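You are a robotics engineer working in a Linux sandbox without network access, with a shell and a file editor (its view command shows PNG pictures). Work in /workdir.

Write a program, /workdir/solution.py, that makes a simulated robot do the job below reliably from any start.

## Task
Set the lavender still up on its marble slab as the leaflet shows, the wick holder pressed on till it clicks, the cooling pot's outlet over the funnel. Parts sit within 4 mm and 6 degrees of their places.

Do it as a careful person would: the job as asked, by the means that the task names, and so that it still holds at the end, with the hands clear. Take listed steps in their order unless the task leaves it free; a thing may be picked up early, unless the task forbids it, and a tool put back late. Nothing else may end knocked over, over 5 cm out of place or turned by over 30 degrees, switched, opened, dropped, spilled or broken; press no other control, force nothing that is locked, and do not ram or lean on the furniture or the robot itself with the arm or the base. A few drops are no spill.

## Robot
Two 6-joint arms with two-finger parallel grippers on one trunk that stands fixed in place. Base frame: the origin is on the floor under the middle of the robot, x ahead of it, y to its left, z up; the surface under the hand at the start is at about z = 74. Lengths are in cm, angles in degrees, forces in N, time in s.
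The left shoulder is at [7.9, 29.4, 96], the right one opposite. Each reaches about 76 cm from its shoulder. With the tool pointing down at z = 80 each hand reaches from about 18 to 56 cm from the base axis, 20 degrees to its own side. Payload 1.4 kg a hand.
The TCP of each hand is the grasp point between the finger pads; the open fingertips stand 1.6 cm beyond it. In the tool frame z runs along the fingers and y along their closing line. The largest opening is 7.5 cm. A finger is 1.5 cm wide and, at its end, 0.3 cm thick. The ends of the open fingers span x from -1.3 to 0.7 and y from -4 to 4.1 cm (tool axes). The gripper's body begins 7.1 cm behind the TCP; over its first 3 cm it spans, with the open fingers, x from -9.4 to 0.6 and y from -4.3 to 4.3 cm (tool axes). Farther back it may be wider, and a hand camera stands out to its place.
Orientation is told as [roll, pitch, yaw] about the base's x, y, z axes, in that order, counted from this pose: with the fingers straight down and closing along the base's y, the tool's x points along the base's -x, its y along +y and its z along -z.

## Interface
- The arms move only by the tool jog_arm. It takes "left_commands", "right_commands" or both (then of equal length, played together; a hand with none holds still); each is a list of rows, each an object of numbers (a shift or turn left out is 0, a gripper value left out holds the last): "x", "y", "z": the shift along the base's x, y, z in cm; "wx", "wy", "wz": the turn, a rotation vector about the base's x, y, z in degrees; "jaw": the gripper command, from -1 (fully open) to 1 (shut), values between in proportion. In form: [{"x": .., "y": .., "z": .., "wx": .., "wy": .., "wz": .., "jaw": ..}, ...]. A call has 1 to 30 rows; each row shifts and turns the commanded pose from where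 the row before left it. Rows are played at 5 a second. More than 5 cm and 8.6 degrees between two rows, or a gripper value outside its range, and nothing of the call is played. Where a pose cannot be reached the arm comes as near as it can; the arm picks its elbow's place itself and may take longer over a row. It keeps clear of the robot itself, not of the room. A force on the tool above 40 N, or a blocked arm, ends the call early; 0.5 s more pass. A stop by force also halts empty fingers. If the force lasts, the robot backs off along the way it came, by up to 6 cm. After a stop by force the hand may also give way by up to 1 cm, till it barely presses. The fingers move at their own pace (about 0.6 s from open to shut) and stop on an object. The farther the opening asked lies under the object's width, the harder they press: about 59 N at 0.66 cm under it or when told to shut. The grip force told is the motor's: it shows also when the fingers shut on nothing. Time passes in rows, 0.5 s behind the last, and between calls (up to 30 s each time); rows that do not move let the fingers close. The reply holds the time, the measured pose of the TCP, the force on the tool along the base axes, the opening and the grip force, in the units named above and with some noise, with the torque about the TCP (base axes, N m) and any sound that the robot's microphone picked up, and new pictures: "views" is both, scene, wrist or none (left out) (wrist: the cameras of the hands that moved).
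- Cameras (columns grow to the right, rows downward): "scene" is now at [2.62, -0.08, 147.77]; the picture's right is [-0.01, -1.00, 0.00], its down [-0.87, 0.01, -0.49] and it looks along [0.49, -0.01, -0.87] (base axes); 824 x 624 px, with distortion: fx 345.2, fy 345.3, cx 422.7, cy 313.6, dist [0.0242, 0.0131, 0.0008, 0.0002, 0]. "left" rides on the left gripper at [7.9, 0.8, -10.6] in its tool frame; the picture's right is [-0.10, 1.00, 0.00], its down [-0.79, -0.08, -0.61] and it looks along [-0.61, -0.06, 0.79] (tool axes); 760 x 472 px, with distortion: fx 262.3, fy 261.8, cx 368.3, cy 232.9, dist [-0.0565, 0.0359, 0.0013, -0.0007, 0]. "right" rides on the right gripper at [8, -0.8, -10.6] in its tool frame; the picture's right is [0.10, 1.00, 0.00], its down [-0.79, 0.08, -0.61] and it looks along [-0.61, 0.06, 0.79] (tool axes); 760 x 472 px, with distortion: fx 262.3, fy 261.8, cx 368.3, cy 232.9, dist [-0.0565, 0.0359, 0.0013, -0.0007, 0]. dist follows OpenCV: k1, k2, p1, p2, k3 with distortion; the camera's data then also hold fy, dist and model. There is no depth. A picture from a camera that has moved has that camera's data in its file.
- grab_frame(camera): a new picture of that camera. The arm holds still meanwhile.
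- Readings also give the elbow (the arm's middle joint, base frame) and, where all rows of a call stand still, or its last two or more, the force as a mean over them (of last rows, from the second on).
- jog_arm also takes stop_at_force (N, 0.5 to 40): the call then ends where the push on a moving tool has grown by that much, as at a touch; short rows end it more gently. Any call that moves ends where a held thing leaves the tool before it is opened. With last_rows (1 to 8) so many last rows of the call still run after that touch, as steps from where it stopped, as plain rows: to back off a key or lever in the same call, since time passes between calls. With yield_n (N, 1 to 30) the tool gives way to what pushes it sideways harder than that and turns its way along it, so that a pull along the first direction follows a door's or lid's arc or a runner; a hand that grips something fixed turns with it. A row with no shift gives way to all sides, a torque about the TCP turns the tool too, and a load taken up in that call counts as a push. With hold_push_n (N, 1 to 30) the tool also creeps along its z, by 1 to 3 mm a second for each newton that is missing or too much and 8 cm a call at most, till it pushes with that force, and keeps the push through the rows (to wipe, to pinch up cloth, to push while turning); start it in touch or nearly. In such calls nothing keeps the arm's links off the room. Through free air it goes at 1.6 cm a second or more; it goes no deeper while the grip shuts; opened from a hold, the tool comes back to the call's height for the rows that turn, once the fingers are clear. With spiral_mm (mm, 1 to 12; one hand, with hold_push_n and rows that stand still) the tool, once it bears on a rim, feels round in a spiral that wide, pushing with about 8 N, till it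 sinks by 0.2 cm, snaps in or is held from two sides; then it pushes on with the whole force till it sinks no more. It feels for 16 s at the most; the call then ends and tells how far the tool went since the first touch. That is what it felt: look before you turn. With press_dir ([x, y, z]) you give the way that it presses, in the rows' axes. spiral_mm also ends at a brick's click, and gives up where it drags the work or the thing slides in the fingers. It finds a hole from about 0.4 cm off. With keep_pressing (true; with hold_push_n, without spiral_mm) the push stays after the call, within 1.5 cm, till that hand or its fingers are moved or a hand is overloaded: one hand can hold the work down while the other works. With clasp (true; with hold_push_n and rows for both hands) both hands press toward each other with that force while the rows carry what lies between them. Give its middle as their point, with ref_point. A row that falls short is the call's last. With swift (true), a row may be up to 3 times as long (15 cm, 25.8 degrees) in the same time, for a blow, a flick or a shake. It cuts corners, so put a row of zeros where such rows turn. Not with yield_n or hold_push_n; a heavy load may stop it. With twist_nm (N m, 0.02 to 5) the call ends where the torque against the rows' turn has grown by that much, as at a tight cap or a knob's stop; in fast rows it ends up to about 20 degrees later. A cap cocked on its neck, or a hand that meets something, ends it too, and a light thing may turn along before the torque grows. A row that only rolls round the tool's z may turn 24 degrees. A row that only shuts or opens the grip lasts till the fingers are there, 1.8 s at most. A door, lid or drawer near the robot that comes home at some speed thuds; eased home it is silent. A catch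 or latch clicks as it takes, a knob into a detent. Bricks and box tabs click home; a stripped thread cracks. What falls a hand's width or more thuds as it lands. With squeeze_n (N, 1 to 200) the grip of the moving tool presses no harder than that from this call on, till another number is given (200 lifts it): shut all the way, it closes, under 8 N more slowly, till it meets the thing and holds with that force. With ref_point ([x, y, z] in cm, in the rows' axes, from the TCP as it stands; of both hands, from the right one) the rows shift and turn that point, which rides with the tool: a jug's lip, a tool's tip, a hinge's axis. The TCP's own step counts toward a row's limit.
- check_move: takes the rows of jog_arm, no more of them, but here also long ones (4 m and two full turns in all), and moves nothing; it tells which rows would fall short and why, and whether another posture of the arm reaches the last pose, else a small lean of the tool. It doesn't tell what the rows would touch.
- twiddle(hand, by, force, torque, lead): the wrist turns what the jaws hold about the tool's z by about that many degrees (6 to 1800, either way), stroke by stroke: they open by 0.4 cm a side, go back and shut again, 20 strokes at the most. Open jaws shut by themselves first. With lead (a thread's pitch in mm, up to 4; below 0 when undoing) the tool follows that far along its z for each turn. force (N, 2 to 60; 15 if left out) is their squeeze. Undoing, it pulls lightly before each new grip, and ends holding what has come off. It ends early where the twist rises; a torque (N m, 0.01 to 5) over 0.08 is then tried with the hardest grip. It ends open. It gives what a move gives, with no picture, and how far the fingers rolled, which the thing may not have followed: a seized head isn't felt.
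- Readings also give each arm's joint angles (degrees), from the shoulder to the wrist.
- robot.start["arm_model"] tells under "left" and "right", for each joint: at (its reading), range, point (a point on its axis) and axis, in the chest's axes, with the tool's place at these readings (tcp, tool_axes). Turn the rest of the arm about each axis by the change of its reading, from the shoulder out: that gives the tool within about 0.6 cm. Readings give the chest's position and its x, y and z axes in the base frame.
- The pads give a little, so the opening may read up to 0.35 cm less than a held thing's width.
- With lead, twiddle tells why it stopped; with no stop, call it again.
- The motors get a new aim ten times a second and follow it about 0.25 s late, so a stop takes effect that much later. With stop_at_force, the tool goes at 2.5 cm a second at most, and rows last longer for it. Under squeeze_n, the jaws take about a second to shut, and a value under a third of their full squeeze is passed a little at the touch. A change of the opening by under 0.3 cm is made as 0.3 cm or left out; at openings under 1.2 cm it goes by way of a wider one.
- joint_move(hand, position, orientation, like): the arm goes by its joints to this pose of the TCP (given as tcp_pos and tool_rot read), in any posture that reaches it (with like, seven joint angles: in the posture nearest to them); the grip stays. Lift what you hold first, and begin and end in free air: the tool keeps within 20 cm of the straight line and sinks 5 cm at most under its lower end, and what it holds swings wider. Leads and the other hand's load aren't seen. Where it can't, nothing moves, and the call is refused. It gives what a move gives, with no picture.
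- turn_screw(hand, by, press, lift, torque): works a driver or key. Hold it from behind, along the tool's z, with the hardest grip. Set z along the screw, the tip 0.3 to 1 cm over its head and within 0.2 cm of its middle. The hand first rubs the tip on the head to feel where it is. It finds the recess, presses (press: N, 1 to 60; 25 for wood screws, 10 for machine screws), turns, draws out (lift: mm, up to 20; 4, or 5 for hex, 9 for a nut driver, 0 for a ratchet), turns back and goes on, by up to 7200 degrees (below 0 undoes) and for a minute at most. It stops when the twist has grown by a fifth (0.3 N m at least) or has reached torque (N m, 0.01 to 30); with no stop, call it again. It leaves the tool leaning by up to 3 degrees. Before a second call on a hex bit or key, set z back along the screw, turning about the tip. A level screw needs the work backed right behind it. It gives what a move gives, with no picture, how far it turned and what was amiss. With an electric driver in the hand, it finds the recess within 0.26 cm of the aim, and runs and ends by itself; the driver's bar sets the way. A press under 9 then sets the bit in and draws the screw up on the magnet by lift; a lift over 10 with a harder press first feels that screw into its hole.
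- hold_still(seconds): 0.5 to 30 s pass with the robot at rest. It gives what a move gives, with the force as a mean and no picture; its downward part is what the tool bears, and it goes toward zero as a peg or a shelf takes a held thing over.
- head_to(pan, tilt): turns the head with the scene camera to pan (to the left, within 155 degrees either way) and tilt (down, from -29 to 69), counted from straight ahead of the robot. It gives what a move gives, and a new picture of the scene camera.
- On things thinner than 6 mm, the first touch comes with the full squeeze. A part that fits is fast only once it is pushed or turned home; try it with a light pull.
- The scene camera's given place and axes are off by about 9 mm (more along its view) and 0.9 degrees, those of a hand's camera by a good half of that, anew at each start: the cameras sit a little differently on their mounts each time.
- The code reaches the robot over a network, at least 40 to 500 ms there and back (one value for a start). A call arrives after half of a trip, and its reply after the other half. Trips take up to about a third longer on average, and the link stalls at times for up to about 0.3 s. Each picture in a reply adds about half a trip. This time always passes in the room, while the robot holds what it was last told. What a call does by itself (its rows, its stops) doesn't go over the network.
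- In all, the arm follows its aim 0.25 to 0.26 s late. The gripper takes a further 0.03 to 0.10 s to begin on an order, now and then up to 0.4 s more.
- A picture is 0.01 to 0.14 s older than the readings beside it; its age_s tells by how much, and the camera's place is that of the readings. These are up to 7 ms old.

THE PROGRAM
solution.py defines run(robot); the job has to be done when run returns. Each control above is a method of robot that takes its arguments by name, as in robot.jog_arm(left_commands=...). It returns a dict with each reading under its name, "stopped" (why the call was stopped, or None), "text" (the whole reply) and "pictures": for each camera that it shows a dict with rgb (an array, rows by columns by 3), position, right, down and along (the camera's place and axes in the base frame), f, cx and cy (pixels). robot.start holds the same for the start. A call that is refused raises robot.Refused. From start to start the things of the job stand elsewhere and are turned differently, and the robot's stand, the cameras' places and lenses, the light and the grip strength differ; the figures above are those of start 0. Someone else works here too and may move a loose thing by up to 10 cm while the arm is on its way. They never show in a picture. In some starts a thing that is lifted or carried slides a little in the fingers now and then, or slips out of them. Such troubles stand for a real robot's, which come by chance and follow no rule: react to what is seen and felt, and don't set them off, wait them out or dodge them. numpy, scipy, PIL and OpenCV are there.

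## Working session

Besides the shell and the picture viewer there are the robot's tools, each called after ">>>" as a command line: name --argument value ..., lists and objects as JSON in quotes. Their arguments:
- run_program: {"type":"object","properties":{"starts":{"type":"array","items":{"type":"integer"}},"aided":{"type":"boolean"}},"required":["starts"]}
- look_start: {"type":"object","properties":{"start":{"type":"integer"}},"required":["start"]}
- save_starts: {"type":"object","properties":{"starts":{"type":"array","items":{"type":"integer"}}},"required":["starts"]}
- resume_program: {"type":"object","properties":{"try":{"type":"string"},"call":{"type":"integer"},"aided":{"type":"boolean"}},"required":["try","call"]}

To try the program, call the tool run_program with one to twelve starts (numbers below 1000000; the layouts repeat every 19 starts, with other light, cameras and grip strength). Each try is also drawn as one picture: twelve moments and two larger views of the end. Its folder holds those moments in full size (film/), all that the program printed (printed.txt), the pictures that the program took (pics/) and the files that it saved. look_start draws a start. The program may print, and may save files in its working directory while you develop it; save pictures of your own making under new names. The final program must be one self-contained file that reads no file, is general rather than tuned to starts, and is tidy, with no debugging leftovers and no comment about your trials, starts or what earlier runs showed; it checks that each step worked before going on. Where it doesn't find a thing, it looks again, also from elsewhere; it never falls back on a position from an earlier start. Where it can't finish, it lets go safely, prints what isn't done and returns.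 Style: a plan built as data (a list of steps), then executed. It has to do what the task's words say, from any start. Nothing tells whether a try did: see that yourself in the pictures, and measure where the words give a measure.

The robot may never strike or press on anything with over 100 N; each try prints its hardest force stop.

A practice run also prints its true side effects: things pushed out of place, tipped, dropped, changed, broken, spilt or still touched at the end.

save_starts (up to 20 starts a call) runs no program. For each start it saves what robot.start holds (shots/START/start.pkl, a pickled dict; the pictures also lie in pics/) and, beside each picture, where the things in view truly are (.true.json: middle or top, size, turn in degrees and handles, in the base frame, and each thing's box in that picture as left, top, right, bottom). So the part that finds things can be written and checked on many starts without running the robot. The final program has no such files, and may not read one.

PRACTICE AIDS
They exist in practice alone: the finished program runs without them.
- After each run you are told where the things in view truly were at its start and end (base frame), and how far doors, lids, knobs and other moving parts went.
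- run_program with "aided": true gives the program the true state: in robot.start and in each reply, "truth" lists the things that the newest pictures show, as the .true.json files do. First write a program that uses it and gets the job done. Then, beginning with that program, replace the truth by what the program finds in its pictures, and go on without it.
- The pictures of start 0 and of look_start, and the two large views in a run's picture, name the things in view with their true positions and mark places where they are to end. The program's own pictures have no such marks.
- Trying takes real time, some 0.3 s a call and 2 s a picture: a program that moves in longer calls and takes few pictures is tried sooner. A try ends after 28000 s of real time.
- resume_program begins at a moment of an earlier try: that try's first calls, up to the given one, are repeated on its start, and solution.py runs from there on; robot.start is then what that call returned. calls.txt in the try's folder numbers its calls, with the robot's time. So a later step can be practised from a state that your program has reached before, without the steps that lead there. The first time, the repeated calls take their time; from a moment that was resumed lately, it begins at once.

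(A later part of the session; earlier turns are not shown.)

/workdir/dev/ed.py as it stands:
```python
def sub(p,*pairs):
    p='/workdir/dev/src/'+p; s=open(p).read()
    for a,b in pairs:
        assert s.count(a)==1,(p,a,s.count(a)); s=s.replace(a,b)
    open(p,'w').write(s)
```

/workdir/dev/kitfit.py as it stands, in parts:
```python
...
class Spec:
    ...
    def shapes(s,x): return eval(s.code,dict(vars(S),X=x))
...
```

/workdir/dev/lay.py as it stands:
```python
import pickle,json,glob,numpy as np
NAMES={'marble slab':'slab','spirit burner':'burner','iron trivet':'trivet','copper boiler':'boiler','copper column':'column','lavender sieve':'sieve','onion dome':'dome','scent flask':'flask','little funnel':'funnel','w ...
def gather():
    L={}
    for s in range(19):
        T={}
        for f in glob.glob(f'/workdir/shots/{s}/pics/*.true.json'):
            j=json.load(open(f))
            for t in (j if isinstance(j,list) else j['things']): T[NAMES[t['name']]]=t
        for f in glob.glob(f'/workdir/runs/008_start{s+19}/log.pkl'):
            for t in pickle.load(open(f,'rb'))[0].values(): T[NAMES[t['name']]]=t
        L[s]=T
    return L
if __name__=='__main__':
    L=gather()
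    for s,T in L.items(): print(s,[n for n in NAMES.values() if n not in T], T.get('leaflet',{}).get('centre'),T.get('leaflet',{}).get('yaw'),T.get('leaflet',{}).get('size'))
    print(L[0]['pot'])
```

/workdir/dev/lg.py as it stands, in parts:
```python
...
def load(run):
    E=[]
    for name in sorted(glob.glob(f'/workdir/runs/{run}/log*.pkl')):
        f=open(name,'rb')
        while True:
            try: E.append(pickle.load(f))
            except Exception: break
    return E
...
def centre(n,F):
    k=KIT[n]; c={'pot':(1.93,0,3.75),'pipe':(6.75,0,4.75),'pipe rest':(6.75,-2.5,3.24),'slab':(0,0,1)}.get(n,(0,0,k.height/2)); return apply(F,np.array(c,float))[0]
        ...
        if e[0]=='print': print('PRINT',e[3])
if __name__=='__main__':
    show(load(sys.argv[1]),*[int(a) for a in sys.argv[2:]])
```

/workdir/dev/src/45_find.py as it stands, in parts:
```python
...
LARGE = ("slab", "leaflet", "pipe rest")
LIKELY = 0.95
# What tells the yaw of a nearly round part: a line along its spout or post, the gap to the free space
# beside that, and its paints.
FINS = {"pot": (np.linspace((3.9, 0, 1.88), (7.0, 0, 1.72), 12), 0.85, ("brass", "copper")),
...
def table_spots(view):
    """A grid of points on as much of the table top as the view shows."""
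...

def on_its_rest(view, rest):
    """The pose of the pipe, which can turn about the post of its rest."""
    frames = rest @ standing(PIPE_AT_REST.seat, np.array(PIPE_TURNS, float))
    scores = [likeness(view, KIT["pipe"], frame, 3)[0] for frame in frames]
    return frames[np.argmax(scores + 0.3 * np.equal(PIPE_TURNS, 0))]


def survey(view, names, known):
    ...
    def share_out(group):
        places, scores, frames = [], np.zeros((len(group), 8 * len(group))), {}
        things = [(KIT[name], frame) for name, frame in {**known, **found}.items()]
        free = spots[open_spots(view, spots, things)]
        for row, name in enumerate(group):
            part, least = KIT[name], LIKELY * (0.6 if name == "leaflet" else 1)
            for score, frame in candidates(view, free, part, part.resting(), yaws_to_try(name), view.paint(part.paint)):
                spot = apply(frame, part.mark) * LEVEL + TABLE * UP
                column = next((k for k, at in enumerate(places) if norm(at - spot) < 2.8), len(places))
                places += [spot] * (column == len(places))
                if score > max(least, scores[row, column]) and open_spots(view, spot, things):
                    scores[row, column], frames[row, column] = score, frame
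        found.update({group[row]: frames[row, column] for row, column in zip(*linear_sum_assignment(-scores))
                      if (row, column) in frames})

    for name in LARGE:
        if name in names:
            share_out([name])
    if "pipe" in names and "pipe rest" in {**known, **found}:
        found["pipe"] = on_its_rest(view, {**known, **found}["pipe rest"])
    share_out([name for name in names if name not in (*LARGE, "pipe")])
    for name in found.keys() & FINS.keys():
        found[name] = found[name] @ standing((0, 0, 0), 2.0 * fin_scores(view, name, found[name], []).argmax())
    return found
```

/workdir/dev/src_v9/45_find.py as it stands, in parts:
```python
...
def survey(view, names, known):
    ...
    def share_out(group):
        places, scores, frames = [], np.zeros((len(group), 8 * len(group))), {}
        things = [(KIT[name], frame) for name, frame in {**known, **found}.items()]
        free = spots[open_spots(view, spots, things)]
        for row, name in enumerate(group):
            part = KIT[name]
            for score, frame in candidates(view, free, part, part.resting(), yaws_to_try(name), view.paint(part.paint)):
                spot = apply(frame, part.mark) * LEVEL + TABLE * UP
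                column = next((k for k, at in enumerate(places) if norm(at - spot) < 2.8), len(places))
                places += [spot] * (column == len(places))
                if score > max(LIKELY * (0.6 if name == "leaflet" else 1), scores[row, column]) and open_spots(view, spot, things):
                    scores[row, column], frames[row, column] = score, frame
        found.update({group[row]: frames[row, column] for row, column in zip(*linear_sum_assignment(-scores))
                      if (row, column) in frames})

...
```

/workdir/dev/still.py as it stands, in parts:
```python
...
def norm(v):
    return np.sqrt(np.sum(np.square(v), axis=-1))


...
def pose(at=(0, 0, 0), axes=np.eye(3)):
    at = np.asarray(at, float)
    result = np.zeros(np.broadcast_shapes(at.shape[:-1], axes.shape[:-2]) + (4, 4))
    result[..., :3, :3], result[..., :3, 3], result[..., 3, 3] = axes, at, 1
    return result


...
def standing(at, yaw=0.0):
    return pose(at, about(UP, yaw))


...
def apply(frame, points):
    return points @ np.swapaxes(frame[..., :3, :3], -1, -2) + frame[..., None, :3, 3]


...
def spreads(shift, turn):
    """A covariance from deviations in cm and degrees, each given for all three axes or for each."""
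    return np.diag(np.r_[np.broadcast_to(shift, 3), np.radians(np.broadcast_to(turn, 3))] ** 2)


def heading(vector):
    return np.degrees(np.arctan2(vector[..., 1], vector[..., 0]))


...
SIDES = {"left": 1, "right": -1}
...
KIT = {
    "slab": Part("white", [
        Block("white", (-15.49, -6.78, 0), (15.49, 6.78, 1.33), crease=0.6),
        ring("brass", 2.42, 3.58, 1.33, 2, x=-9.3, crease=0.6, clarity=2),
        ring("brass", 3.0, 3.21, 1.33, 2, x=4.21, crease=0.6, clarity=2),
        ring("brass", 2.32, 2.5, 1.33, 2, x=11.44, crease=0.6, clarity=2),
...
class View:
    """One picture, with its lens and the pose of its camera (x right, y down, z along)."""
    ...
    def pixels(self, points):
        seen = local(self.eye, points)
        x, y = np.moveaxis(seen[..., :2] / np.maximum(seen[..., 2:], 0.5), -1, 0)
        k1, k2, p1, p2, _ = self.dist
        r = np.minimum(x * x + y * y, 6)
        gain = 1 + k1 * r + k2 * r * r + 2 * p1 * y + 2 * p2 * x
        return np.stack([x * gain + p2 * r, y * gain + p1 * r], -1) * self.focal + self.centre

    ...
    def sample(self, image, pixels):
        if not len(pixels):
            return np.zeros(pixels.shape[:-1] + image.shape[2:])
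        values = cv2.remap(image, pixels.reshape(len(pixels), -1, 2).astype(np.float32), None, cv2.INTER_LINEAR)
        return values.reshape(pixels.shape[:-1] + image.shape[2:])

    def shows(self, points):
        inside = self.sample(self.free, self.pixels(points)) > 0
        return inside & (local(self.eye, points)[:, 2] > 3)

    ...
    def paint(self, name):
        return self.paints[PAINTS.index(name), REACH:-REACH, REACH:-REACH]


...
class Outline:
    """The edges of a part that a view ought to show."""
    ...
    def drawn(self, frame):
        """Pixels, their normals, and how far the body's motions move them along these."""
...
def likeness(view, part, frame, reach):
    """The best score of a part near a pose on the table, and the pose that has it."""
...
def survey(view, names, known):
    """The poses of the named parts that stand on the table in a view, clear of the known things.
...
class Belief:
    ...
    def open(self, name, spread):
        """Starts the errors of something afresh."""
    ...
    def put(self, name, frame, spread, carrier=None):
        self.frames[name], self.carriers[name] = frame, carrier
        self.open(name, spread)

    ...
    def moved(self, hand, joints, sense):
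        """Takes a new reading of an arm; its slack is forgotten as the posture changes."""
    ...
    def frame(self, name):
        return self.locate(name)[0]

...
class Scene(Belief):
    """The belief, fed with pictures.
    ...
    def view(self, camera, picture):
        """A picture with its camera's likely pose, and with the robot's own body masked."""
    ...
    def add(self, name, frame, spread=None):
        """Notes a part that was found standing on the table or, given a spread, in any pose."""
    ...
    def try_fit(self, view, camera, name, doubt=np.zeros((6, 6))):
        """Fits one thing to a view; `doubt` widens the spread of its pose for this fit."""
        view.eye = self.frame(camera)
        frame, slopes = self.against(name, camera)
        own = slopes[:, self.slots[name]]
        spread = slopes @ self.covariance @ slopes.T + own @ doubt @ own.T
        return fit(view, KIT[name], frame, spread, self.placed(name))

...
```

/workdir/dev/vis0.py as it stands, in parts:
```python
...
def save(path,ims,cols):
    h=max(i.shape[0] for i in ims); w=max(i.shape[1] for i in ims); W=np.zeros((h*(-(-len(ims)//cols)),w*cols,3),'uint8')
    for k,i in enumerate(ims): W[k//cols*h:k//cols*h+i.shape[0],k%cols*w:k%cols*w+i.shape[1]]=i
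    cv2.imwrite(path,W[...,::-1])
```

```bash
cd /workdir/dev; cat src/60_control.py; python - <<'E'
import pickle
s=pickle.load(open('/workdir/shots/0/start.pkl','rb')); print(s['left_joint angles'], s['head pan, tilt'])
E
```

```text
# -------------------------------------------------------------------------------- arm control

# Degrees by which each joint trails its command, and how that grows with the N m that it bears.
FRICTION_LAG = np.array([0.365, 0.4, 0.6, 1.05, 1.01, 0.79])
LAG_PER_MOMENT = np.array([0, 0.135, 0.079, 0.13, 0, 0])
SAG_PER_MOMENT = np.array([0, -0.029, -0.04, -0.025, 0, 0])
STICTION = np.array([0.12, 0.06, 0.18, 0.1, 0.09, 0.06])
# The share of its last shortfall by which a joint falls short again when it goes on the same way.
PERSISTENCE = np.array([0.3, 0.55, 0.2, 0, 0, 0.2])
STIFFNESS = np.radians([80, 80, 80, 10, 10, 10])
JITTER = np.array([0.125, 0.096, 0.165, 0.112, 0.177, 0.104])
COMMAND_NOISE = spreads(0.07, 0.13)
ROW_KEYS = ("x", "y", "z", "wx", "wy", "wz")


class Arm:
    """Drives one arm to joint readings, leading each joint by the lag of its friction and its load."""

    def __init__(self, robot, scene, hand):
        self.robot, self.scene, self.hand, self.linkage = robot, scene, hand, LINKAGES[hand]
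        self.sense, self.short, self.lag, self.clicked = np.zeros(6), np.zeros(6), FRICTION_LAG, False
        self.read(robot.start)
        self.command = self.joints
        self.bear(0)

    @property
    def tool(self):
        return self.scene.frame(self.hand)

    def bear(self, load, point=PAD, doubt=0.0):
        """Sets the weight in N that hangs on a point of the tool; below 0, the tool presses down.

        While there is doubt about it, it is learned from how far the moves fall short.
        """
        self.load, self.load_point, self.load_variance = load, point, doubt ** 2

    def give(self, joints):
        """The degrees by which each joint has to be led for each newton of load."""
        point = apply(self.linkage.tool(joints), self.load_point)[0]
        return np.degrees(self.linkage.jacobian(joints, point)[2]) / 100 / STIFFNESS

    def read(self, reply):
        axes = Rotation.from_euler("xyz", reply[self.hand + "_tool_rot"], degrees=True).as_matrix()
        self.joints = self.linkage.solve(pose(reply[self.hand + "_tcp_pos"], axes @ POINTING_DOWN))
        self.reply, self.opening = reply, reply[self.hand + "_gripper_width"]
        self.clicked |= any(sound in str(reply.get("heard")) for sound in ("snap", "click"))
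        self.scene.moved(self.hand, self.joints, self.sense)
        self.scene.openings[self.hand] = self.opening

    def jog(self, rows, **options):
        self.read(self.robot.jog_arm(**{self.hand + "_commands": rows}, **options))
        if self.reply["stopped"]:
            self.command = self.joints
            raise Trouble(self.reply["stopped"])
        if "out of reach" in self.reply["text"]:
            reply = self.reply
            self.catch_up()
            self.reply = reply

    def catch_up(self):
        """Gives the last command anew: a row that falls short changes it, and so does a stop of either arm."""
        tool = self.linkage.tool(self.command)
        turn = Rotation.from_matrix(tool[:3, :3] @ POINTING_DOWN).as_euler("xyz", degrees=True)
        with suppress(self.robot.Refused):
            self.read(self.robot.joint_move(hand=self.hand, position=tool[:3, 3].tolist(), orientation=turn.tolist(),
                                            like=np.insert(self.command, 2, 0).tolist()))

    def look(self):
        self.jog([{"z": 0.0}], views="wrist")

    def set_opening(self, opening, **options):
        self.jog([{"jaw": jaw_for(opening)}], **options)

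    def lead(self, posture, moving=True):
        """The command that brings the joints to a posture."""
        moments, bent = self.linkage.weight_moments(posture), self.load * self.give(posture)
        lag = self.lag + LAG_PER_MOMENT * abs(moments - bent * STIFFNESS)
        lead = SAG_PER_MOMENT * moments + bent + self.sense * lag * np.where(moving, 1, 0.25)
        return np.clip(posture + lead, JOINT_LOW, JOINT_HIGH)

    def play(self, commands, opening=None, look=False):
        """Plays one row for each command, comes to rest and, if asked, takes a picture."""
        tools, rows = self.linkage.tool(np.array([self.command, *commands])), []
        for start, end in zip(tools, tools[1:]):
            motion = motion_between(start, end) * np.repeat([1, np.degrees(1)], 3)
            count = int(max(norm(motion[:3]) / 4.9, norm(motion[3:]) / 8.4)) + 1
            rows += [dict(zip(ROW_KEYS, map(float, motion / count))) for _ in range(count)]
        rows += [{"z": 0.0}] * (1 + look)
        if opening is not None:
            rows[0]["jaw"] = jaw_for(opening)
        self.command = commands[-1]
        for begin in range(0, len(rows), 30):
            self.jog(rows[begin:begin + 30], **({"views": "wrist"} if look and begin + 30 >= len(rows) else {}))

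    def push(self, posture, forces, point):
        """Presses straight down with a point of the tool, one force a row, on what it rests on in that posture."""
        commands = []
        for force in forces:
            self.bear(-force, point)
            commands.append(self.lead(posture))
        self.play(commands)

    def follow(self, postures, **options):
        """Goes through postures, one a row, and learns the load from how far the joints fall short."""
        moving = abs(postures - self.joints).max(0) > 0.04
        commands, last = [], self.joints
        for posture in postures:
            self.sense = np.clip(self.sense + (posture - last) / 0.05, -1, 1)
            commands.append(self.lead(posture, moving))
            last = posture
        self.play(commands, **options)
        self.short, give = np.clip((last - self.joints) * self.sense * moving, -0.25, 0.6), self.give(last)
        gain = self.load_variance * give * moving * (abs(self.sense) == 1) / (2 * JITTER) ** 2
        self.load += gain @ (last - self.joints) / (1 + gain @ give)
        self.load_variance /= 1 + gain @ give

    def travel(self, waypoints, speed, **options):
        """Goes through postures in free air, easing into and out of each, and learns the joints' lag."""
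        postures = []
        for start, end in zip(waypoints, waypoints[1:]):
            tools = self.linkage.tool(np.linspace(start, end, 9))
            turn = Rotation.from_matrix(tools[1:, :3, :3] @ tools[:-1, :3, :3].swapaxes(1, 2)).magnitude()
            steps = np.maximum(norm(np.diff(tools[:, :3, 3], axis=0)) / 4.4, np.degrees(turn) / 7.6)
            along = np.r_[0, np.cumsum(np.maximum(steps, abs(end - start).max() / 80) + 1e-9)] / speed
            strides = np.r_[0.5, np.ones(max(int(np.ceil(along[-1] - 1.4)), 0)), 0.65, 0.25]
            shares = np.interp(np.cumsum(strides) / strides.sum() * along[-1], along, np.linspace(0, 1, 9))
            postures += list(start + shares[:, None] * (end - start))
        self.follow(np.array(postures), **options)
        self.lag = self.lag + 0.12 * (abs(end - start) > 2) * np.clip((end - self.joints) * self.sense, -0.5, 0.5)

    def posture(self, tool):
        joints = self.scene.posture(self.hand, tool)
        if joint_room(joints) < 0:
            raise Trouble(f"out of the {self.hand} arm's reach")
        return joints

    def glide(self, *tools, stride=1.3, **options):
        """Moves the tool along straight lines through poses, `stride` cm a row at most."""
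        postures, start = [], self.linkage.tool(self.joints)
        for tool in tools:
            motion = motion_between(start, self.linkage.tool(self.posture(tool)))
            count = int(max(norm(motion[:3]) / stride, np.degrees(norm(motion[3:])) / 5)) + 1
            postures += [self.linkage.solve(nudged(start, motion * (k + 1) / count)) for k in range(count)]
            start = nudged(start, motion)
        postures.insert(-1, 0.7 * postures[-1] + 0.3 * ([self.joints] + postures)[-2])
        self.follow(np.array(postures), **options)

    def trim(self, tool, point, weights, tolerance, tries=4):
        """Brings a point that rides with the tool to its goal, moving as few joints as will do.

        Each joint that moves adds its own jitter. Returns the weighted error that is left.
        """
        for attempt in range(tries + 1):
            now = self.tool @ pose(point)
            error = motion_between(now, tool @ pose(point)) * weights
            if norm(error) < tolerance or attempt == tries:
                break
            used = np.array(list(product((0, 1), repeat=6)))
            slopes = self.linkage.jacobian(self.joints, now[:3, 3]) * weights[:, None] * used[:, None]
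            steps = np.linalg.pinv(slopes) @ error * used
            inverse = np.linalg.inv(self.linkage.jacobian(self.joints, self.tool[:3, 3]))
            noise = np.diag(JITTER ** 2) + inverse @ COMMAND_NOISE @ inverse.T
            risk = norm(error - np.einsum("nab,nb->na", slopes, steps)) ** 2 + (0.012 * norm(steps) ** 2) ** 2
            risk += np.einsum("nab,bc,nac->n", slopes, noise, slopes)
            if risk.argmin() == 0:
                break
            step = steps[risk.argmin()]
            step -= self.scene.errors[self.hand][BACKLASH] * (np.sign(step) - self.sense) * (step != 0)
            step += np.sign(step) * (STICTION + PERSISTENCE * self.short * (step * self.sense > 0))
            self.follow(self.joints + np.array([[0.6], [1]]) * step)
        return norm(error)


def jaw_for(opening):
    return float(np.clip(1 - 2 * opening / WIDEST, -1, 1))
[17.9, 15.8, 0.0, 91.9, 71.7, 89.1, 17.5] [-0.6, 60.6]
```

```bash
cd /workdir/dev; export OMP_NUM_THREADS=1 OPENBLAS_NUM_THREADS=1; cat > hs.py <<'E'
"""collect first head pictures of all logged runs and saved starts"""
from lg import *
from lay import NAMES
import json
S={}
for path in sorted(glob.glob('../runs/0[0-9]*/log*.pkl')):
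    if not (path.endswith('log.pkl') or path.endswith('log00.pkl')): continue
    f=open(path,'rb')
    try:
        while True:
            e=pickle.load(f)
            if e[0]=='see' and e[3]=='head': break
    except Exception: continue
    if e[9] and isinstance(e[4]['rgb'],np.ndarray) and e[4]['rgb'].ndim<3: S['r'+path.split('start')[-1].split('/')[0]]=(e[4],e[9],dict(PARKED))
for d in glob.glob('../shots/*'):
    s=pickle.load(open(d+'/start.pkl','rb')); p=dict(s['pictures']['scene']); p['rgb']=cv2.imencode('.png',p['rgb'])[1]
    T={NAMES[t['name']]:t for t in json.load(open(d+'/pics/000_scene.true.json'))['things'] if t['name'] in NAMES}
    S['s'+d.split('/')[-1]]=(p,T,{h:np.delete(np.array(s[h+'_joint angles']),2) for h in SIDES})
pickle.dump(S,open('heads.pkl','wb')); print(len(S))
E
python hs.py; cat > lf.py <<'E'
from lg import *
from multiprocessing import Pool
S=pickle.load(open('heads.pkl','rb'))
def scene_view(k):
    p,T,J=S[k]; p=dict(p); p['rgb']=cv2.imdecode(p['rgb'],1); sc=Scene()
    for h in SIDES: sc.moved(h,J[h],np.zeros(6))
    sc.put('head',View(p).eye,spreads(.7,.7)); return sc,sc.view('head',p),T
def one(k):
    sc,v,T=scene_view(k); F=survey(v,['slab','leaflet'],{})
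    if 'leaflet' not in F: return k,None,0,0
    s=likeness(v,KIT['leaflet'],F['leaflet'],2)[0]
    sc.add('leaflet',F['leaflet']); f=sc.try_fit(v,'head','leaflet')
    sl=np.array(T['slab']['centre'][:2])
    return k,(F['leaflet'][:2,3].round(0).tolist(),round(heading(F['leaflet'][:3,0])),round(norm(F['leaflet'][:2,3]-sl))),round(float(s),2),f and round(f.quality,2)
if __name__=='__main__':
    K=sorted(S,key=lambda k:(int(k[1:])%19,k))
    with Pool(2) as p: R=p.map(one,K)
    for lay in range(19): print(lay,' | '.join(f'{k} {a and a[0]} {a and a[1]} d{a and a[2]} s{s} q{q}' for k,a,s,q in R if int(k[1:])%19==lay and (not a or q<.5 or s<.7)), '  good',[a[2] for k,a,s,q in R if int(k[1:])%19==lay and a and q>=.5 and s>=.7])
E
time python lf.py
```

```text
124
0 s1007 None None dNone s0 q0 | s1026 None None dNone s0 q0 | s1064 None None dNone s0 q0   good [25, 25, 27]
1 s1027 [66.0, -1.0] -102 d23 s0.69 q0.81 | s1046 [67.0, -0.0] -100 d23 s0.63 q0.68   good [25, 27, 25, 25, 26]
2 s1009 [71.0, 20.0] -104 d25 s0.69 q0.75   good [29, 25, 26, 28, 27, 27, 29]
3 s1029 [70.0, 1.0] -88 d23 s0.68 q0.87 | s1048 [69.0, 1.0] -84 d22 s0.64 q0.32   good [26, 28, 26, 26, 26]
4 r4 [57.0, 2.0] -100 d18 s0.67 q0.63 | s1030 None None dNone s0 q0 | s1049 None None dNone s0 q0 | s1068 [58.0, -3.0] -100 d20 s0.61 q0.78 | s4 [57.0, 1.0] -100 d18 s0.63 q0.65   good [21, 18]
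5 s1012 [92.0, -53.0] -88 d58 s0.7 q0.24 | s1031 None None dNone s0 q0 | s1050 [92.0, -43.0] -102 d52 s0.41 q0.25 | s1069 [96.0, -55.0] -84 d62 s0.61 q0.29 | s5 [95.0, -56.0] -88 d62 s0.5 q0.19   good [18, 19]
6 s1032 [107.0, -73.0] -82 d93 s0.71 q0.23 | s1051 [74.0, 0.0] -100 d28 s0.68 q0.73   good [31, 30, 28, 29]
7 s1014 None None dNone s0 q0 | s1033 [66.0, -1.0] -96 d27 s0.64 q0.79   good [27, 26, 26, 25, 26]
8    good [28, 30, 29, 34, 29, 29]
9 s1016 None None dNone s0 q0 | s1073 [70.0, -6.0] -84 d24 s0.67 q0.65   good [23, 21, 23]
10 r29 [79.0, -10.0] -88 d33 s0.59 q0.81 | r86 [101.0, -68.0] -102 d77 s0.47 q0.08   good [27, 30, 30, 27, 28, 31, 26, 30]
11 s1075 None None dNone s0 q0 | s11 [73.0, -5.0] -80 d30 s0.65 q0.55   good [26, 26, 28]
12 r12 [59.0, 1.0] -86 d23 s0.69 q0.63 | s1019 None None dNone s0 q0 | s1057 None None dNone s0 q0 | s1076 None None dNone s0 q0 | s12 None None dNone s0 q0   good [23, 24, 24]
13 s1039 [72.0, -2.0] -80 d30 s0.61 q0.31   good [32, 33, 32, 32, 32]
14 s1002 None None dNone s0 q0 | s1021 [75.0, -20.0] -98 d25 s0.6 q0.82 | s1059 [81.0, -22.0] -92 d31 s0.63 q0.67   good [28, 28, 28, 29, 29]
15 s1003 [59.0, 9.0] -102 d30 s0.65 q0.7 | s1022 [59.0, 11.0] -106 d31 s0.69 q0.68 | s1079 None None dNone s0 q0   good [32, 32, 31]
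16 s1004 [71.0, -9.0] -98 d29 s0.67 q0.73   good [24, 26, 25, 27]
17 s1024 [69.0, 1.0] -90 d27 s0.61 q0.64 | s1043 [74.0, 1.0] -90 d31 s0.58 q0.77 | s1062 None None dNone s0 q0 | s17 [88.0, 4.0] -90 d45 s0.51 q0.6   good [30]
18 s1006 [70.0, -8.0] -86 d22 s0.65 q0.68 | s1025 None None dNone s0 q0 | s1044 [68.0, -6.0] -88 d20 s0.67 q0.8 | s18 [75.0, -9.0] -84 d26 s0.67 q0.34   good [24]
real	4m2.595s
user	7m40.889s
sys	0m5.227s
```

```bash
cd /workdir/dev; export OMP_NUM_THREADS=1 OPENBLAS_NUM_THREADS=1; cp -r src src_v11; grep -n "def standing" -A8 src/10_geometry.py; grep -n "def apply" -A4 src/10_geometry.py; grep -n "def pose" -A10 src/10_geometry.py; cat ed.py; cat build.sh; head -5 kitfit.py; grep -n '"leaflet"' src/*.py
```

```text
70:def standing(at, yaw=0.0):
71-    return pose(at, about(UP, yaw))
72-
73-
74-def raised(frames, height):
75-    result = frames + np.zeros(np.shape(height) + (4, 4))
76-    result[..., 2, 3] += height
77-    return result
78-
80:def apply(frame, points):
81-    return points @ np.swapaxes(frame[..., :3, :3], -1, -2) + frame[..., None, :3, 3]
82-
83-
84-def local(frame, points):
57:def pose(at=(0, 0, 0), axes=np.eye(3)):
58-    at = np.asarray(at, float)
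59-    result = np.zeros(np.broadcast_shapes(at.shape[:-1], axes.shape[:-2]) + (4, 4))
60-    result[..., :3, :3], result[..., :3, 3], result[..., 3, 3] = axes, at, 1
61-    return result
62-
63-
64-def about(axis, degrees):
65-    """Rotation matrices about one axis, for one angle or many."""
66-    angle, k = np.radians(degrees)[..., None, None], skew(axis)
67-    return np.eye(3) + np.sin(angle) * k + (1 - np.cos(angle)) * (k @ k)
def sub(p,*pairs):
    p='/workdir/dev/src/'+p; s=open(p).read()
    for a,b in pairs:
        assert s.count(a)==1,(p,a,s.count(a)); s=s.replace(a,b)
    open(p,'w').write(s)
#!/bin/bash
cd /workdir/dev; cat src/*.py | python -c "
import re,sys
s=sys.stdin.read()
s=re.sub(r'\n+# -{10,} (.*)\n',lambda m:'\n\n\n# '+'-'*(92-len(m[1]))+' '+m[1]+'\n',s)
s=re.sub(r'\n{4,}','\n\n\n',s).rstrip()+'\n'
open('still.py','w').write(s)"
import os,re,sys,pickle,numpy as np,cv2
import still as S
from still import *
from lay import NAMES
from vis0 import save
src/30_kit.py:137:    "leaflet": Part("white", [
src/45_find.py:5:LARGE = ("slab", "leaflet", "pipe rest")
src/45_find.py:74:    if name == "leaflet":
src/45_find.py:115:            part, least = KIT[name], LIKELY * (0.6 if name == "leaflet" else 1)
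src/47_fallen.py:49:        if part is KIT["leaflet"]:
src/55_scene.py:122:                 for name in self.things if name != "leaflet" or camera == "head"}
src/80_job.py:9:          "leaflet": Part("table", [Block("table", (60, -45, TABLE), (90, 45, TABLE + 30))])}
src/80_job.py:193:        if set(self.scene.missing) - {"leaflet"}:
```

```bash
cd /workdir/dev; export OMP_NUM_THREADS=1 OPENBLAS_NUM_THREADS=1; python - <<'E'
from ed import sub
sub('45_find.py',
('''LARGE = ("slab", "leaflet", "pipe rest")
''','''LARGE = ("slab", "pipe rest")
'''),
('''    if name == "leaflet":
        return range(-120, -59, 12)
''',''),
('''def on_its_rest(view, rest):''','''def by_its_notch(view, spots):
    """How plainly the leaflet cuts a notch into the table top, and its pose."""
    across, beside = np.linspace(-20, 20, 14), (1, 3, 5, 7)
    patches = [(across, (0.7, 3, 7)), (across, (-0.7, -2)), ((-23.5, -22), beside), ((22, 23.5), beside)]
    patches = [apply(KIT["leaflet"].shapes[0].frame, np.array(list(product(xs, [0], zs)))) for xs, zs in patches]
    top, found = view.paint("table") - 0.5 * view.free, [(0, None)]
    for frames in (standing(spots[::3], yaw) for yaw in np.arange(-124, -55, 4.0) if len(spots)):
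        sheet, *around = (view.sample(top, view.pixels(apply(frames, patch))).mean(1) for patch in patches)
        scores = np.mean(around, axis=0) - sheet
        found.append((scores.max(), frames[scores.argmax()]))
    return max(found, key=first)


def on_its_rest(view, rest):'''),
('''            part, least = KIT[name], LIKELY * (0.6 if name == "leaflet" else 1)
''','''            part = KIT[name]
'''),
('if score > max(least, scores[row, column])','if score > max(LIKELY, scores[row, column])'),
('''    for name in LARGE:
        if name in names:
''','''    if "leaflet" in names and (notch := by_its_notch(view, spots))[0] > NOTCHED:
        found["leaflet"] = notch[1]
    for name in LARGE:
        if name in names:
'''),
('not in (*LARGE, "pipe")])','not in (*LARGE, "leaflet", "pipe")])'),
('''LIKELY = 0.95
''','''LIKELY = 0.95
NOTCHED = 0.6
'''))
E
./build.sh; grep -n "LARGE" src/*.py; cat > lf.py <<'E'
from lg import *
from multiprocessing import Pool
import time
S=pickle.load(open('heads.pkl','rb'))
def scene_view(k):
    p,T,J=S[k]; p=dict(p); p['rgb']=cv2.imdecode(p['rgb'],1); sc=Scene()
    for h in SIDES: sc.moved(h,J[h],np.zeros(6))
    sc.put('head',View(p).eye,spreads(.7,.7)); return sc,sc.view('head',p),T
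def one(k):
    sc,v,T=scene_view(k); sp=table_spots(v); t=time.time(); s,F=by_its_notch(v,sp); t=time.time()-t
    s2,F2=by_its_notch(v,sp[norm(sp-F[:3,3])>16])
    sc.add('leaflet',F); f=sc.try_fit(v,'head','leaflet')
    sl=np.array(T['slab']['centre'][:2])
    return k,(F[:2,3].round(0).tolist(),round(heading(F[:3,0])),round(norm(F[:2,3]-sl)),round(norm(f.frame[:3,3]-F[:3,3]),1) if f else None,round(float(s2),2),round(t,1)),round(float(s),2),f and round(f.quality,2)
if __name__=='__main__':
    K=sorted(S,key=lambda k:(int(k[1:])%19,k))
    with Pool(2) as p: R=p.map(one,K)
    for lay in range(19): print(lay,' | '.join(f'{k} {a} s{s} q{q}' for k,a,s,q in R if int(k[1:])%19==lay and (not q or q<.5 or s<.7)), '  good',[(a[2],s) for k,a,s,q in R if int(k[1:])%19==lay and q and q>=.5 and s>=.7])
    print(sorted(a[4] for k,a,s,q in R)[-10:],max(a[5] for k,a,s,q in R),sorted(a[3] or 0 for k,a,s,q in R)[-10:])
E
time python lf.py
```

```text
src/45_find.py:5:LARGE = ("slab", "pipe rest")
src/45_find.py:76:    return range(0, period or 1, 20 if name in LARGE else period // 3 or 1)
src/45_find.py:139:    for name in LARGE:
src/45_find.py:144:    share_out([name for name in names if name not in (*LARGE, "leaflet", "pipe")])
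src/80_job.py:196:                if name not in LARGE and (self.losses[name] > 1 or name in self.scene.missing):
0 s1007 ([36.0, -9.0], -88, 10, np.float64(0.6), 0.36, 0.2) s0.65 q0.55 | s1026 ([35.0, 1.0], -88, 7, np.float64(2.0), 0.3, 0.2) s0.5 q0.53 | s1064 ([33.0, 3.0], -84, 10, np.float64(2.4), 0.44, 0.4) s0.66 q0.34   good [(25, 0.94), (25, 0.9), (27, 0.93)]
1 s1 ([68.0, -1.0], -104, 25, np.float64(1.3), 0.53, 0.8) s0.68 q0.78   good [(25, 0.98), (27, 0.92), (26, 0.76), (24, 0.74), (24, 0.99), (27, 0.73)]
2    good [(28, 0.87), (25, 0.9), (27, 0.93), (26, 0.91), (28, 0.79), (28, 0.92), (27, 0.93), (28, 0.88)]
3 s1029 ([72.0, -0.0], -88, 25, np.float64(1.9), 0.53, 0.7) s0.64 q0.87   good [(26, 0.96), (27, 0.87), (26, 1.0), (24, 1.0), (26, 0.96), (26, 0.99)]
4 s1011 ([31.0, -4.0], -88, 9, np.float64(0.8), 0.64, 0.8) s0.68 q0.39 | s1030 ([35.0, -4.0], -88, 6, np.float64(1.2), 0.45, 0.3) s0.74 q0.43 | s1049 ([29.0, 7.0], -92, 11, np.float64(0.9), 0.43, 0.4) s0.73 q0.42 | s1068 ([31.0, -8.0], -92, 11, np.float64(1.1), 0.55, 0.7) s0.69 q0.32 | s4 ([30.0, 5.0], -88, 10, np.float64(3.4), 0.56, 0.7) s0.71 q0.37   good [(20, 0.96), (21, 0.93)]
5 s1012 ([44.0, -6.0], -112, 10, np.float64(1.5), 0.42, 0.6) s0.53 q0.34 | s1031 ([45.0, -9.0], -108, 6, np.float64(2.3), 0.47, 0.6) s0.41 q0.32 | s1050 ([37.0, -9.0], -76, 13, np.float64(3.3), 0.4, 0.4) s0.46 q0.19 | s1069 ([45.0, -7.0], -112, 8, np.float64(0.4), 0.43, 0.6) s0.5 q0.32 | s5 ([43.0, -9.0], -108, 8, np.float64(0.9), 0.4, 0.5) s0.47 q0.31   good [(18, 0.99), (19, 0.99)]
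6 s1032 ([44.0, -36.0], -68, 33, np.float64(0.2), 0.44, 0.6) s0.53 q0.07   good [(30, 0.91), (31, 0.99), (29, 0.92), (28, 0.95), (29, 0.96)]
7 s1052 ([32.0, -3.0], -68, 7, np.float64(0.7), 0.64, 0.9) s0.74 q0.35 | s1071 ([65.0, -0.0], -92, 26, np.float64(1.1), 0.6, 0.8) s0.64 q0.81   good [(27, 0.84), (26, 0.95), (28, 0.81), (28, 0.98), (26, 0.93)]
8 s1015 ([31.0, -2.0], -96, 9, np.float64(2.3), 0.64, 0.7) s0.71 q0.28 | s8 ([33.0, 6.0], -96, 7, np.float64(0.2), 0.71, 0.8) s0.72 q0.28   good [(29, 0.99), (30, 0.96), (34, 0.83), (29, 0.96)]
9 s1016 ([34.0, -16.0], -120, 14, np.float64(3.8), 0.42, 0.4) s0.49 q0.21 | s1054 ([68.0, -4.0], -88, 23, np.float64(2.4), 0.53, 0.7) s0.64 q0.89 | s1073 ([70.0, -6.0], -84, 24, np.float64(1.3), 0.51, 0.5) s0.62 q0.65   good [(23, 0.98), (23, 0.94)]
10    good [(27, 0.98), (32, 0.81), (30, 0.93), (31, 0.93), (27, 0.97), (28, 0.98), (28, 0.96), (32, 0.87), (27, 0.97), (30, 0.86)]
11 s1075 ([29.0, -1.0], -84, 15, np.float64(8.1), 0.39, 0.3) s0.41 q0.39   good [(26, 0.99), (26, 1.0), (27, 0.9), (30, 0.9)]
12 s1019 ([30.0, 0.0], -88, 6, np.float64(0.9), 0.53, 0.4) s0.72 q0.35 | s1057 ([30.0, -2.0], -88, 6, np.float64(3.1), 0.41, 0.4) s0.59 q0.4 | s1076 ([32.0, 16.0], -112, 16, np.float64(0.3), 0.52, 0.2) s0.58 q0.21 | s12 ([30.0, 5.0], -88, 8, np.float64(2.2), 0.38, 0.4) s0.63 q0.37   good [(24, 0.95), (23, 0.94), (24, 0.78), (24, 0.72)]
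13    good [(32, 0.92), (32, 0.98), (31, 1.0), (32, 1.0), (32, 1.0), (32, 0.97)]
14 s1002 ([77.0, -21.0], -96, 27, np.float64(1.5), 0.65, 0.8) s0.69 q0.81 | s1059 ([80.0, -22.0], -96, 30, np.float64(1.4), 0.56, 0.6) s0.69 q0.68   good [(28, 0.83), (30, 0.85), (26, 0.74), (28, 0.74), (29, 0.72), (29, 0.76)]
15 s1079 ([28.0, -2.0], -80, 6, np.float64(3.0), 0.44, 0.4) s0.54 q0.17   good [(31, 0.93), (32, 0.98), (32, 0.84), (32, 0.98), (31, 0.88)]
16    good [(29, 0.86), (25, 0.88), (26, 0.97), (25, 1.0), (27, 0.91)]
17    good [(31, 0.97), (29, 0.98), (31, 0.82), (30, 0.92), (31, 0.74)]
18 s1025 ([37.0, -16.0], -80, 14, np.float64(2.7), 0.36, 0.2) s0.45 q0.2   good [(23, 0.71), (21, 0.7), (23, 0.94), (25, 0.98)]
[0.75, 0.75, 0.75, 0.76, 0.76, 0.77, 0.77, 0.78, 0.78, 0.78] 1.3 [np.float64(2.7), np.float64(2.7), np.float64(2.8), np.float64(3.0), np.float64(3.1), np.float64(3.1), np.float64(3.3), np.float64(3.4), np.float64(3.8), np.float64(8.1)]
real	2m4.611s
user	3m53.656s
sys	0m6.090s
```

```bash
cd /workdir/dev; export OMP_NUM_THREADS=1 OPENBLAS_NUM_THREADS=1; python - <<'E'
from ed import sub
sub('45_find.py',('(across, (0.7, 3, 7))','(across, (0.7, 2.5, 15, 22))'))
sub('80_job.py',('if name not in LARGE and (self','if name not in (*LARGE, "leaflet") and (self'))
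E
./build.sh; sed -i 's/np.float64//; s/round(norm(f.frame\[:3,3\]-F\[:3,3\]),1)/round(float(norm(f.frame[:3,3]-F[:3,3])),1)/' lf.py; time python lf.py
```

```text
0 s1007 ([36.0, -9.0], -88, 10, 0.6, 0.39, 0.2) s0.49 q0.55 | s1026 ([29.0, -18.0], -76, 22, 7.0, 0.37, 0.2) s0.39 q0.36 | s1064 ([35.0, -30.0], -60, 30, 0.2, 0.53, 0.3) s0.51 q0.11   good [(25, 0.94), (25, 0.9), (27, 0.94)]
1 s1 ([70.0, 5.0], -104, 26, 7.0, 0.52, 0.7) s0.69 q0.79   good [(25, 0.98), (27, 0.92), (26, 0.75), (25, 0.73), (24, 1.0), (28, 0.72)]
2    good [(28, 0.87), (25, 0.91), (27, 0.93), (26, 0.91), (28, 0.79), (28, 0.92), (27, 0.93), (28, 0.89)]
3 s1029 ([72.0, -0.0], -88, 25, 1.9, 0.55, 0.7) s0.63 q0.87   good [(26, 0.96), (27, 0.89), (26, 1.0), (24, 1.0), (26, 0.96), (26, 1.0)]
4 s1011 ([59.0, -18.0], -56, 28, 4.5, 0.64, 0.8) s0.67 q0.17 | s1030 ([34.0, -4.0], -84, 7, 2.6, 0.44, 0.4) s0.56 q0.42 | s1049 ([29.0, 7.0], -96, 11, 1.6, 0.46, 0.5) s0.54 q0.44 | s1068 ([64.0, 19.0], -124, 32, 2.7, 0.53, 0.9) s0.55 q0.11 | s4 ([63.0, 21.0], -124, 32, 0.2, 0.55, 0.8) s0.58 q0.12   good [(20, 0.96), (21, 0.93)]
5 s1012 ([70.0, -32.0], -72, 27, 3.6, 0.49, 0.8) s0.59 q0.13 | s1031 ([75.0, -36.0], -72, 34, 5.6, 0.45, 0.8) s0.53 q0.1 | s1050 ([91.0, -33.0], -80, 46, 4.1, 0.43, 0.4) s0.44 q0.18 | s1069 ([73.0, -37.0], -72, 33, 0.4, 0.47, 0.7) s0.57 q0.08 | s5 ([71.0, -37.0], -76, 31, 3.8, 0.45, 0.6) s0.55 q0.33   good [(18, 0.99), (19, 0.99)]
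6 s1032 ([78.0, -27.0], -60, 40, 4.4, 0.47, 0.7) s0.55 q0.14   good [(30, 0.93), (31, 0.98), (29, 0.92), (29, 0.97), (29, 0.96)]
7 s1052 ([69.0, -21.0], -56, 35, 2.9, 0.65, 0.7) s0.66 q0.13 | s1071 ([68.0, 12.0], -124, 32, 1.4, 0.49, 0.9) s0.64 q0.15   good [(26, 0.85), (26, 0.95), (28, 0.84), (28, 0.98), (26, 0.93)]
8 s1015 ([68.0, 10.0], -104, 31, 1.5, 0.65, 0.9) s0.67 q0.82   good [(29, 0.97), (30, 0.97), (34, 0.86), (29, 0.97), (31, 0.7)]
9 s1016 ([30.0, -14.0], -92, 17, 3.6, 0.46, 0.4) s0.46 q0.21 | s1054 ([68.0, -4.0], -88, 23, 2.4, 0.49, 1.0) s0.63 q0.89 | s1073 ([70.0, -6.0], -84, 24, 1.3, 0.51, 0.8) s0.6 q0.65   good [(23, 0.99), (23, 0.95)]
10    good [(27, 0.99), (32, 0.82), (30, 0.94), (31, 0.93), (27, 0.97), (28, 0.98), (28, 0.96), (32, 0.88), (27, 0.98), (30, 0.87)]
11 s1075 ([28.0, 2.0], -76, 17, 9.2, 0.37, 0.2) s0.38 q0.42   good [(26, 0.99), (26, 1.0), (27, 0.92), (29, 0.92)]
12 s1019 ([30.0, 0.0], -88, 6, 0.9, 0.48, 0.3) s0.54 q0.35 | s1057 ([30.0, 0.0], -88, 6, 5.0, 0.42, 0.5) s0.44 q0.41 | s1076 ([30.0, 17.0], -116, 17, 1.0, 0.37, 0.2) s0.48 q0.19 | s12 ([29.0, -4.0], -84, 8, 3.0, 0.46, 0.4) s0.48 q0.45   good [(24, 0.95), (23, 0.95), (24, 0.77), (24, 0.71)]
13    good [(31, 0.93), (32, 0.98), (31, 1.0), (32, 1.0), (32, 1.0), (32, 0.97)]
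14 s1002 ([77.0, -21.0], -96, 27, 1.9, 0.56, 0.5) s0.69 q0.81   good [(28, 0.84), (30, 0.85), (26, 0.72), (28, 0.75), (30, 0.71), (29, 0.75), (29, 0.76)]
15 s1079 ([26.0, 10.0], -100, 17, 7.5, 0.4, 0.5) s0.47 q0.42   good [(31, 0.93), (32, 0.98), (32, 0.83), (32, 0.98), (31, 0.9)]
16    good [(29, 0.87), (25, 0.88), (26, 0.98), (25, 1.0), (27, 0.88)]
17    good [(31, 0.97), (29, 0.98), (31, 0.83), (30, 0.94), (31, 0.73)]
18 s1025 ([37.0, -16.0], -80, 14, 2.7, 0.37, 0.3) s0.39 q0.2   good [(23, 0.75), (21, 0.72), (23, 0.95), (25, 0.99)]
[0.65, 0.66, 0.66, 0.66, 0.66, 0.66, 0.67, 0.67, 0.68, 0.68] 1.7 [4.1, 4.2, 4.4, 4.5, 5.0, 5.6, 7.0, 7.0, 7.5, 9.2]
real	2m14.405s
user	4m13.591s
sys	0m5.727s
```

```bash
cd /workdir/dev; export OMP_NUM_THREADS=1 OPENBLAS_NUM_THREADS=1; sed -i 's/^NOTCHED = 0.6/NOTCHED = 0.7/' src/45_find.py; ./build.sh; cat > sr2.py <<'E'
from lf import *
def one(k):
    sc,v,T=scene_view(k); F=survey(v,list(KIT),{})
    d={n:centre(n,F[n])[:2]-T[n]['centre'][:2] for n in F if n in T and n!='leaflet'}; m=np.median(list(d.values()),0)
    wrong=[(n,centre(n,F[n])[:2].round().tolist(),bool(v.shows(np.array([T[n]['centre']]))[0])) for n in d if norm(d[n]-m)>2.5]
    ghost=[n for n in F if n not in T and n!='leaflet']
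    return k,wrong,ghost,[n for n in T if n not in F and v.shows(np.array([T[n]['centre']]))[0]],'leaflet' in F
if __name__=='__main__':
    K=sorted(S,key=lambda k:(k[0],int(k[1:])%19))
    with Pool(2) as p: R=p.map(one,K,1)
    for r in R:
        if r[1] or r[2] or r[3] or (r[0][0]=='r' and not r[4]): print(*r)
E
time python sr2.py
```

```text
r2 [] ['pipe rest'] [] True
r59 [] ['pipe rest'] [] True
r78 [] ['pipe rest'] [] True
r3 [] ['pipe rest'] [] True
r60 [] ['pipe rest'] [] True
r63 [] ['pipe rest'] [] True
r65 [('pot', [44.0, -32.0], True)] ['pipe rest'] [] True
r29 [('thermometer', [82.0, -45.0], True)] [] [] True
r14 [] ['pipe rest'] [] True
r52 [] ['pipe rest'] [] True
s1064 [('pot', [44.0, -42.0], True)] [] ['coil'] False
s0 [] [] ['trivet'] True
s1007 [] [] ['flask'] False
s1026 [('column', [33.0, -44.0], False)] [] ['coil'] False
s1065 [('column', [66.0, 28.0], True), ('pot', [47.0, 49.0], False)] [] [] True
s1027 [] [] ['pipe'] True
s1 [('pot', [48.0, 21.0], False)] [] ['pipe rest'] False
s1009 [] ['pipe rest'] [] True
s1028 [] [] ['boiler'] True
s2 [('pot', [43.0, -27.0], True)] [] [] True
s3 [] ['pipe rest'] [] True
s1029 [('wick holder', [78.0, 0.0], False), ('column', [38.0, -26.0], False), ('dome', [52.0, -33.0], False)] ['pipe rest'] ['pedestal'] False
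s1048 [] ['pipe rest'] [] True
s1030 [] [] ['column', 'pipe', 'pipe rest'] False
s1068 [('wick holder', [65.0, -3.0], True)] [] ['pipe rest', 'leaflet'] False
s1049 [('column', [49.0, -4.0], False), ('thermometer', [44.0, -19.0], False)] [] ['pedestal'] False
s1011 [('wick holder', [64.0, -3.0], False), ('column', [50.0, -6.0], False)] [] ['funnel', 'pedestal', 'thermometer'] False
s4 [('wick holder', [64.0, 1.0], True)] [] ['pipe', 'pipe rest', 'leaflet'] False
s1050 [('column', [75.0, -46.0], False)] [] [] False
s5 [('dome', [44.0, -51.0], False)] [] [] False
s1069 [('dome', [45.0, -51.0], False)] [] [] False
s1031 [('column', [78.0, -45.0], True)] [] ['burner'] False
s6 [('column', [52.0, 38.0], True), ('pedestal', [70.0, 43.0], False)] [] [] True
s1071 [('pot', [50.0, 29.0], False)] [] ['thermometer'] False
s1052 [('column', [28.0, 42.0], False), ('dome', [43.0, -35.0], True)] [] [] False
s8 [('column', [43.0, 26.0], False), ('dome', [47.0, -34.0], False)] [] [] True
s1034 [('column', [54.0, 1.0], False), ('dome', [48.0, -37.0], False)] [] ['pedestal'] True
s1015 [('wick holder', [75.0, 11.0], False), ('column', [54.0, 2.0], False), ('dome', [47.0, -36.0], False), ('pedestal', [43.0, 26.0], True)] [] ['boiler', 'thermometer'] False
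s1073 [] [] ['funnel'] False
s1054 [('column', [64.0, 32.0], True), ('pedestal', [35.0, 29.0], True), ('coil', [32.0, -24.0], False)] [] ['funnel'] False
s1074 [('pot', [63.0, -20.0], True)] [] [] True
s1055 [] ['pipe rest'] [] True
s11 [] [] ['pot'] True
s1076 [('column', [40.0, 31.0], True)] [] ['burner', 'pedestal', 'pot', 'coil'] False
s1019 [('dome', [43.0, 31.0], False)] [] [] False
s1000 [] [] ['wick holder'] True
s1038 [('column', [56.0, 31.0], True), ('dome', [26.0, -28.0], True), ('pedestal', [51.0, 4.0], True), ('pot', [44.0, 28.0], True)] [] [] True
s1039 [] ['pipe rest'] [] True
s1020 [] ['pipe rest'] [] True
s1058 [] ['pipe rest'] [] True
s13 [] ['pipe rest'] [] True
s1077 [] ['pipe rest'] [] True
s1001 [('pot', [52.0, 13.0], False)] [] [] True
s1040 [('column', [38.0, -24.0], True), ('pedestal', [71.0, 19.0], False), ('pot', [69.0, -8.0], True)] [] [] True
s1078 [('column', [39.0, -24.0], True), ('pedestal', [72.0, 18.0], False), ('pot', [70.0, -9.0], True)] [] [] True
s1059 [('column', [39.0, -25.0], True), ('pedestal', [72.0, 18.0], False), ('pot', [70.0, -12.0], True)] [] [] True
s1002 [('column', [50.0, 30.0], True), ('dome', [40.0, -26.0], True), ('pedestal', [70.0, 18.0], False), ('pot', [67.0, -11.0], True)] [] [] False
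s1021 [('column', [50.0, 30.0], True), ('dome', [39.0, -26.0], True), ('pedestal', [69.0, 19.0], False), ('pot', [67.0, -10.0], True)] [] [] True
s1003 [('pot', [43.0, -29.0], False)] [] [] True
s1041 [] [] ['pedestal'] True
s1079 [('column', [31.0, -37.0], False), ('dome', [43.0, 24.0], False)] [] [] False
s1004 [('column', [37.0, 26.0], True), ('dome', [41.0, -42.0], True), ('pedestal', [60.0, -3.0], False)] [] [] True
s1023 [('column', [33.0, 26.0], True), ('dome', [37.0, -41.0], True), ('pedestal', [55.0, -2.0], False), ('pot', [53.0, 9.0], True)] [] [] True
s16 [('pedestal', [36.0, -39.0], False)] [] [] True
s1042 [] [] ['coil'] True
s17 [('pot', [48.0, 15.0], True)] [] ['coil'] True
s1006 [('column', [40.0, -32.0], False)] ['pipe rest'] ['pedestal'] True
s1025 [('column', [39.0, 48.0], False), ('dome', [43.0, -33.0], True), ('pot', [42.0, -31.0], False)] [] [] False
s1044 [] ['pipe rest'] [] True
s18 [] ['pipe rest'] [] True
real	7m15.733s
user	14m4.862s
sys	0m5.500s
```

```bash
cd /workdir/dev; export OMP_NUM_THREADS=1 OPENBLAS_NUM_THREADS=1; cat > a13.py <<'E'
from lf import *
ims=[]
for k in sys.argv[1:]:
    sc,v,T=scene_view(k); F=survey(v,list(KIT),{}); im=v.rgb.copy(); im=cv2.resize(im,None,fx=2,fy=2,interpolation=cv2.INTER_CUBIC)
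    for n in F:
        o=Outline(v,KIT[n],F[n])
        for q in o.drawn(F[n])[0]: cv2.circle(im,tuple(int(x) for x in ((q+.5)*2-.5)*16),10,(0,255,0),-1,cv2.LINE_AA,4)
    print(k,{n:(centre(n,F[n])[:2]-T[n]['centre'][:2]).round(1).tolist() for n in F if n in T})
    ims.append(im[150:900,200:1500])
save('../pics/a.png',ims,1)
E
python a13.py r29; python -c "
import pickle;S=pickle.load(open('heads.pkl','rb'));print(sorted((int(k[1:])%19,k) for k in S if k[0]=='r'))"
```

```text
r29 {'slab': [2.6, -3.2], 'pipe rest': [3.5, -5.1], 'pipe': [3.5, -5.1], 'burner': [2.6, -2.3], 'wick holder': [3.3, -3.1], 'trivet': [2.6, -2.4], 'boiler': [2.9, -2.5], 'column': [3.5, -2.6], 'sieve': [2.2, -2.2], 'dome': [2.9, -2.5], 'flask': [2.4, -4.5], 'funnel': [2.9, -4.6], 'pedestal': [2.0, -3.3], 'pot': [3.4, -4.0], 'coil': [2.1, -5.4], 'thermometer': [4.9, -5.8]}
[(0, 'r0'), (1, 'r1'), (1, 'r77'), (2, 'r2'), (2, 'r59'), (2, 'r78'), (3, 'r3'), (3, 'r60'), (4, 'r4'), (4, 'r61'), (5, 'r5'), (5, 'r62'), (6, 'r63'), (7, 'r64'), (7, 'r7'), (8, 'r65'), (10, 'r10'), (10, 'r29'), (10, 'r48'), (10, 'r67'), (10, 'r86'), (12, 'r12'), (12, 'r31'), (14, 'r14'), (14, 'r52')]
```

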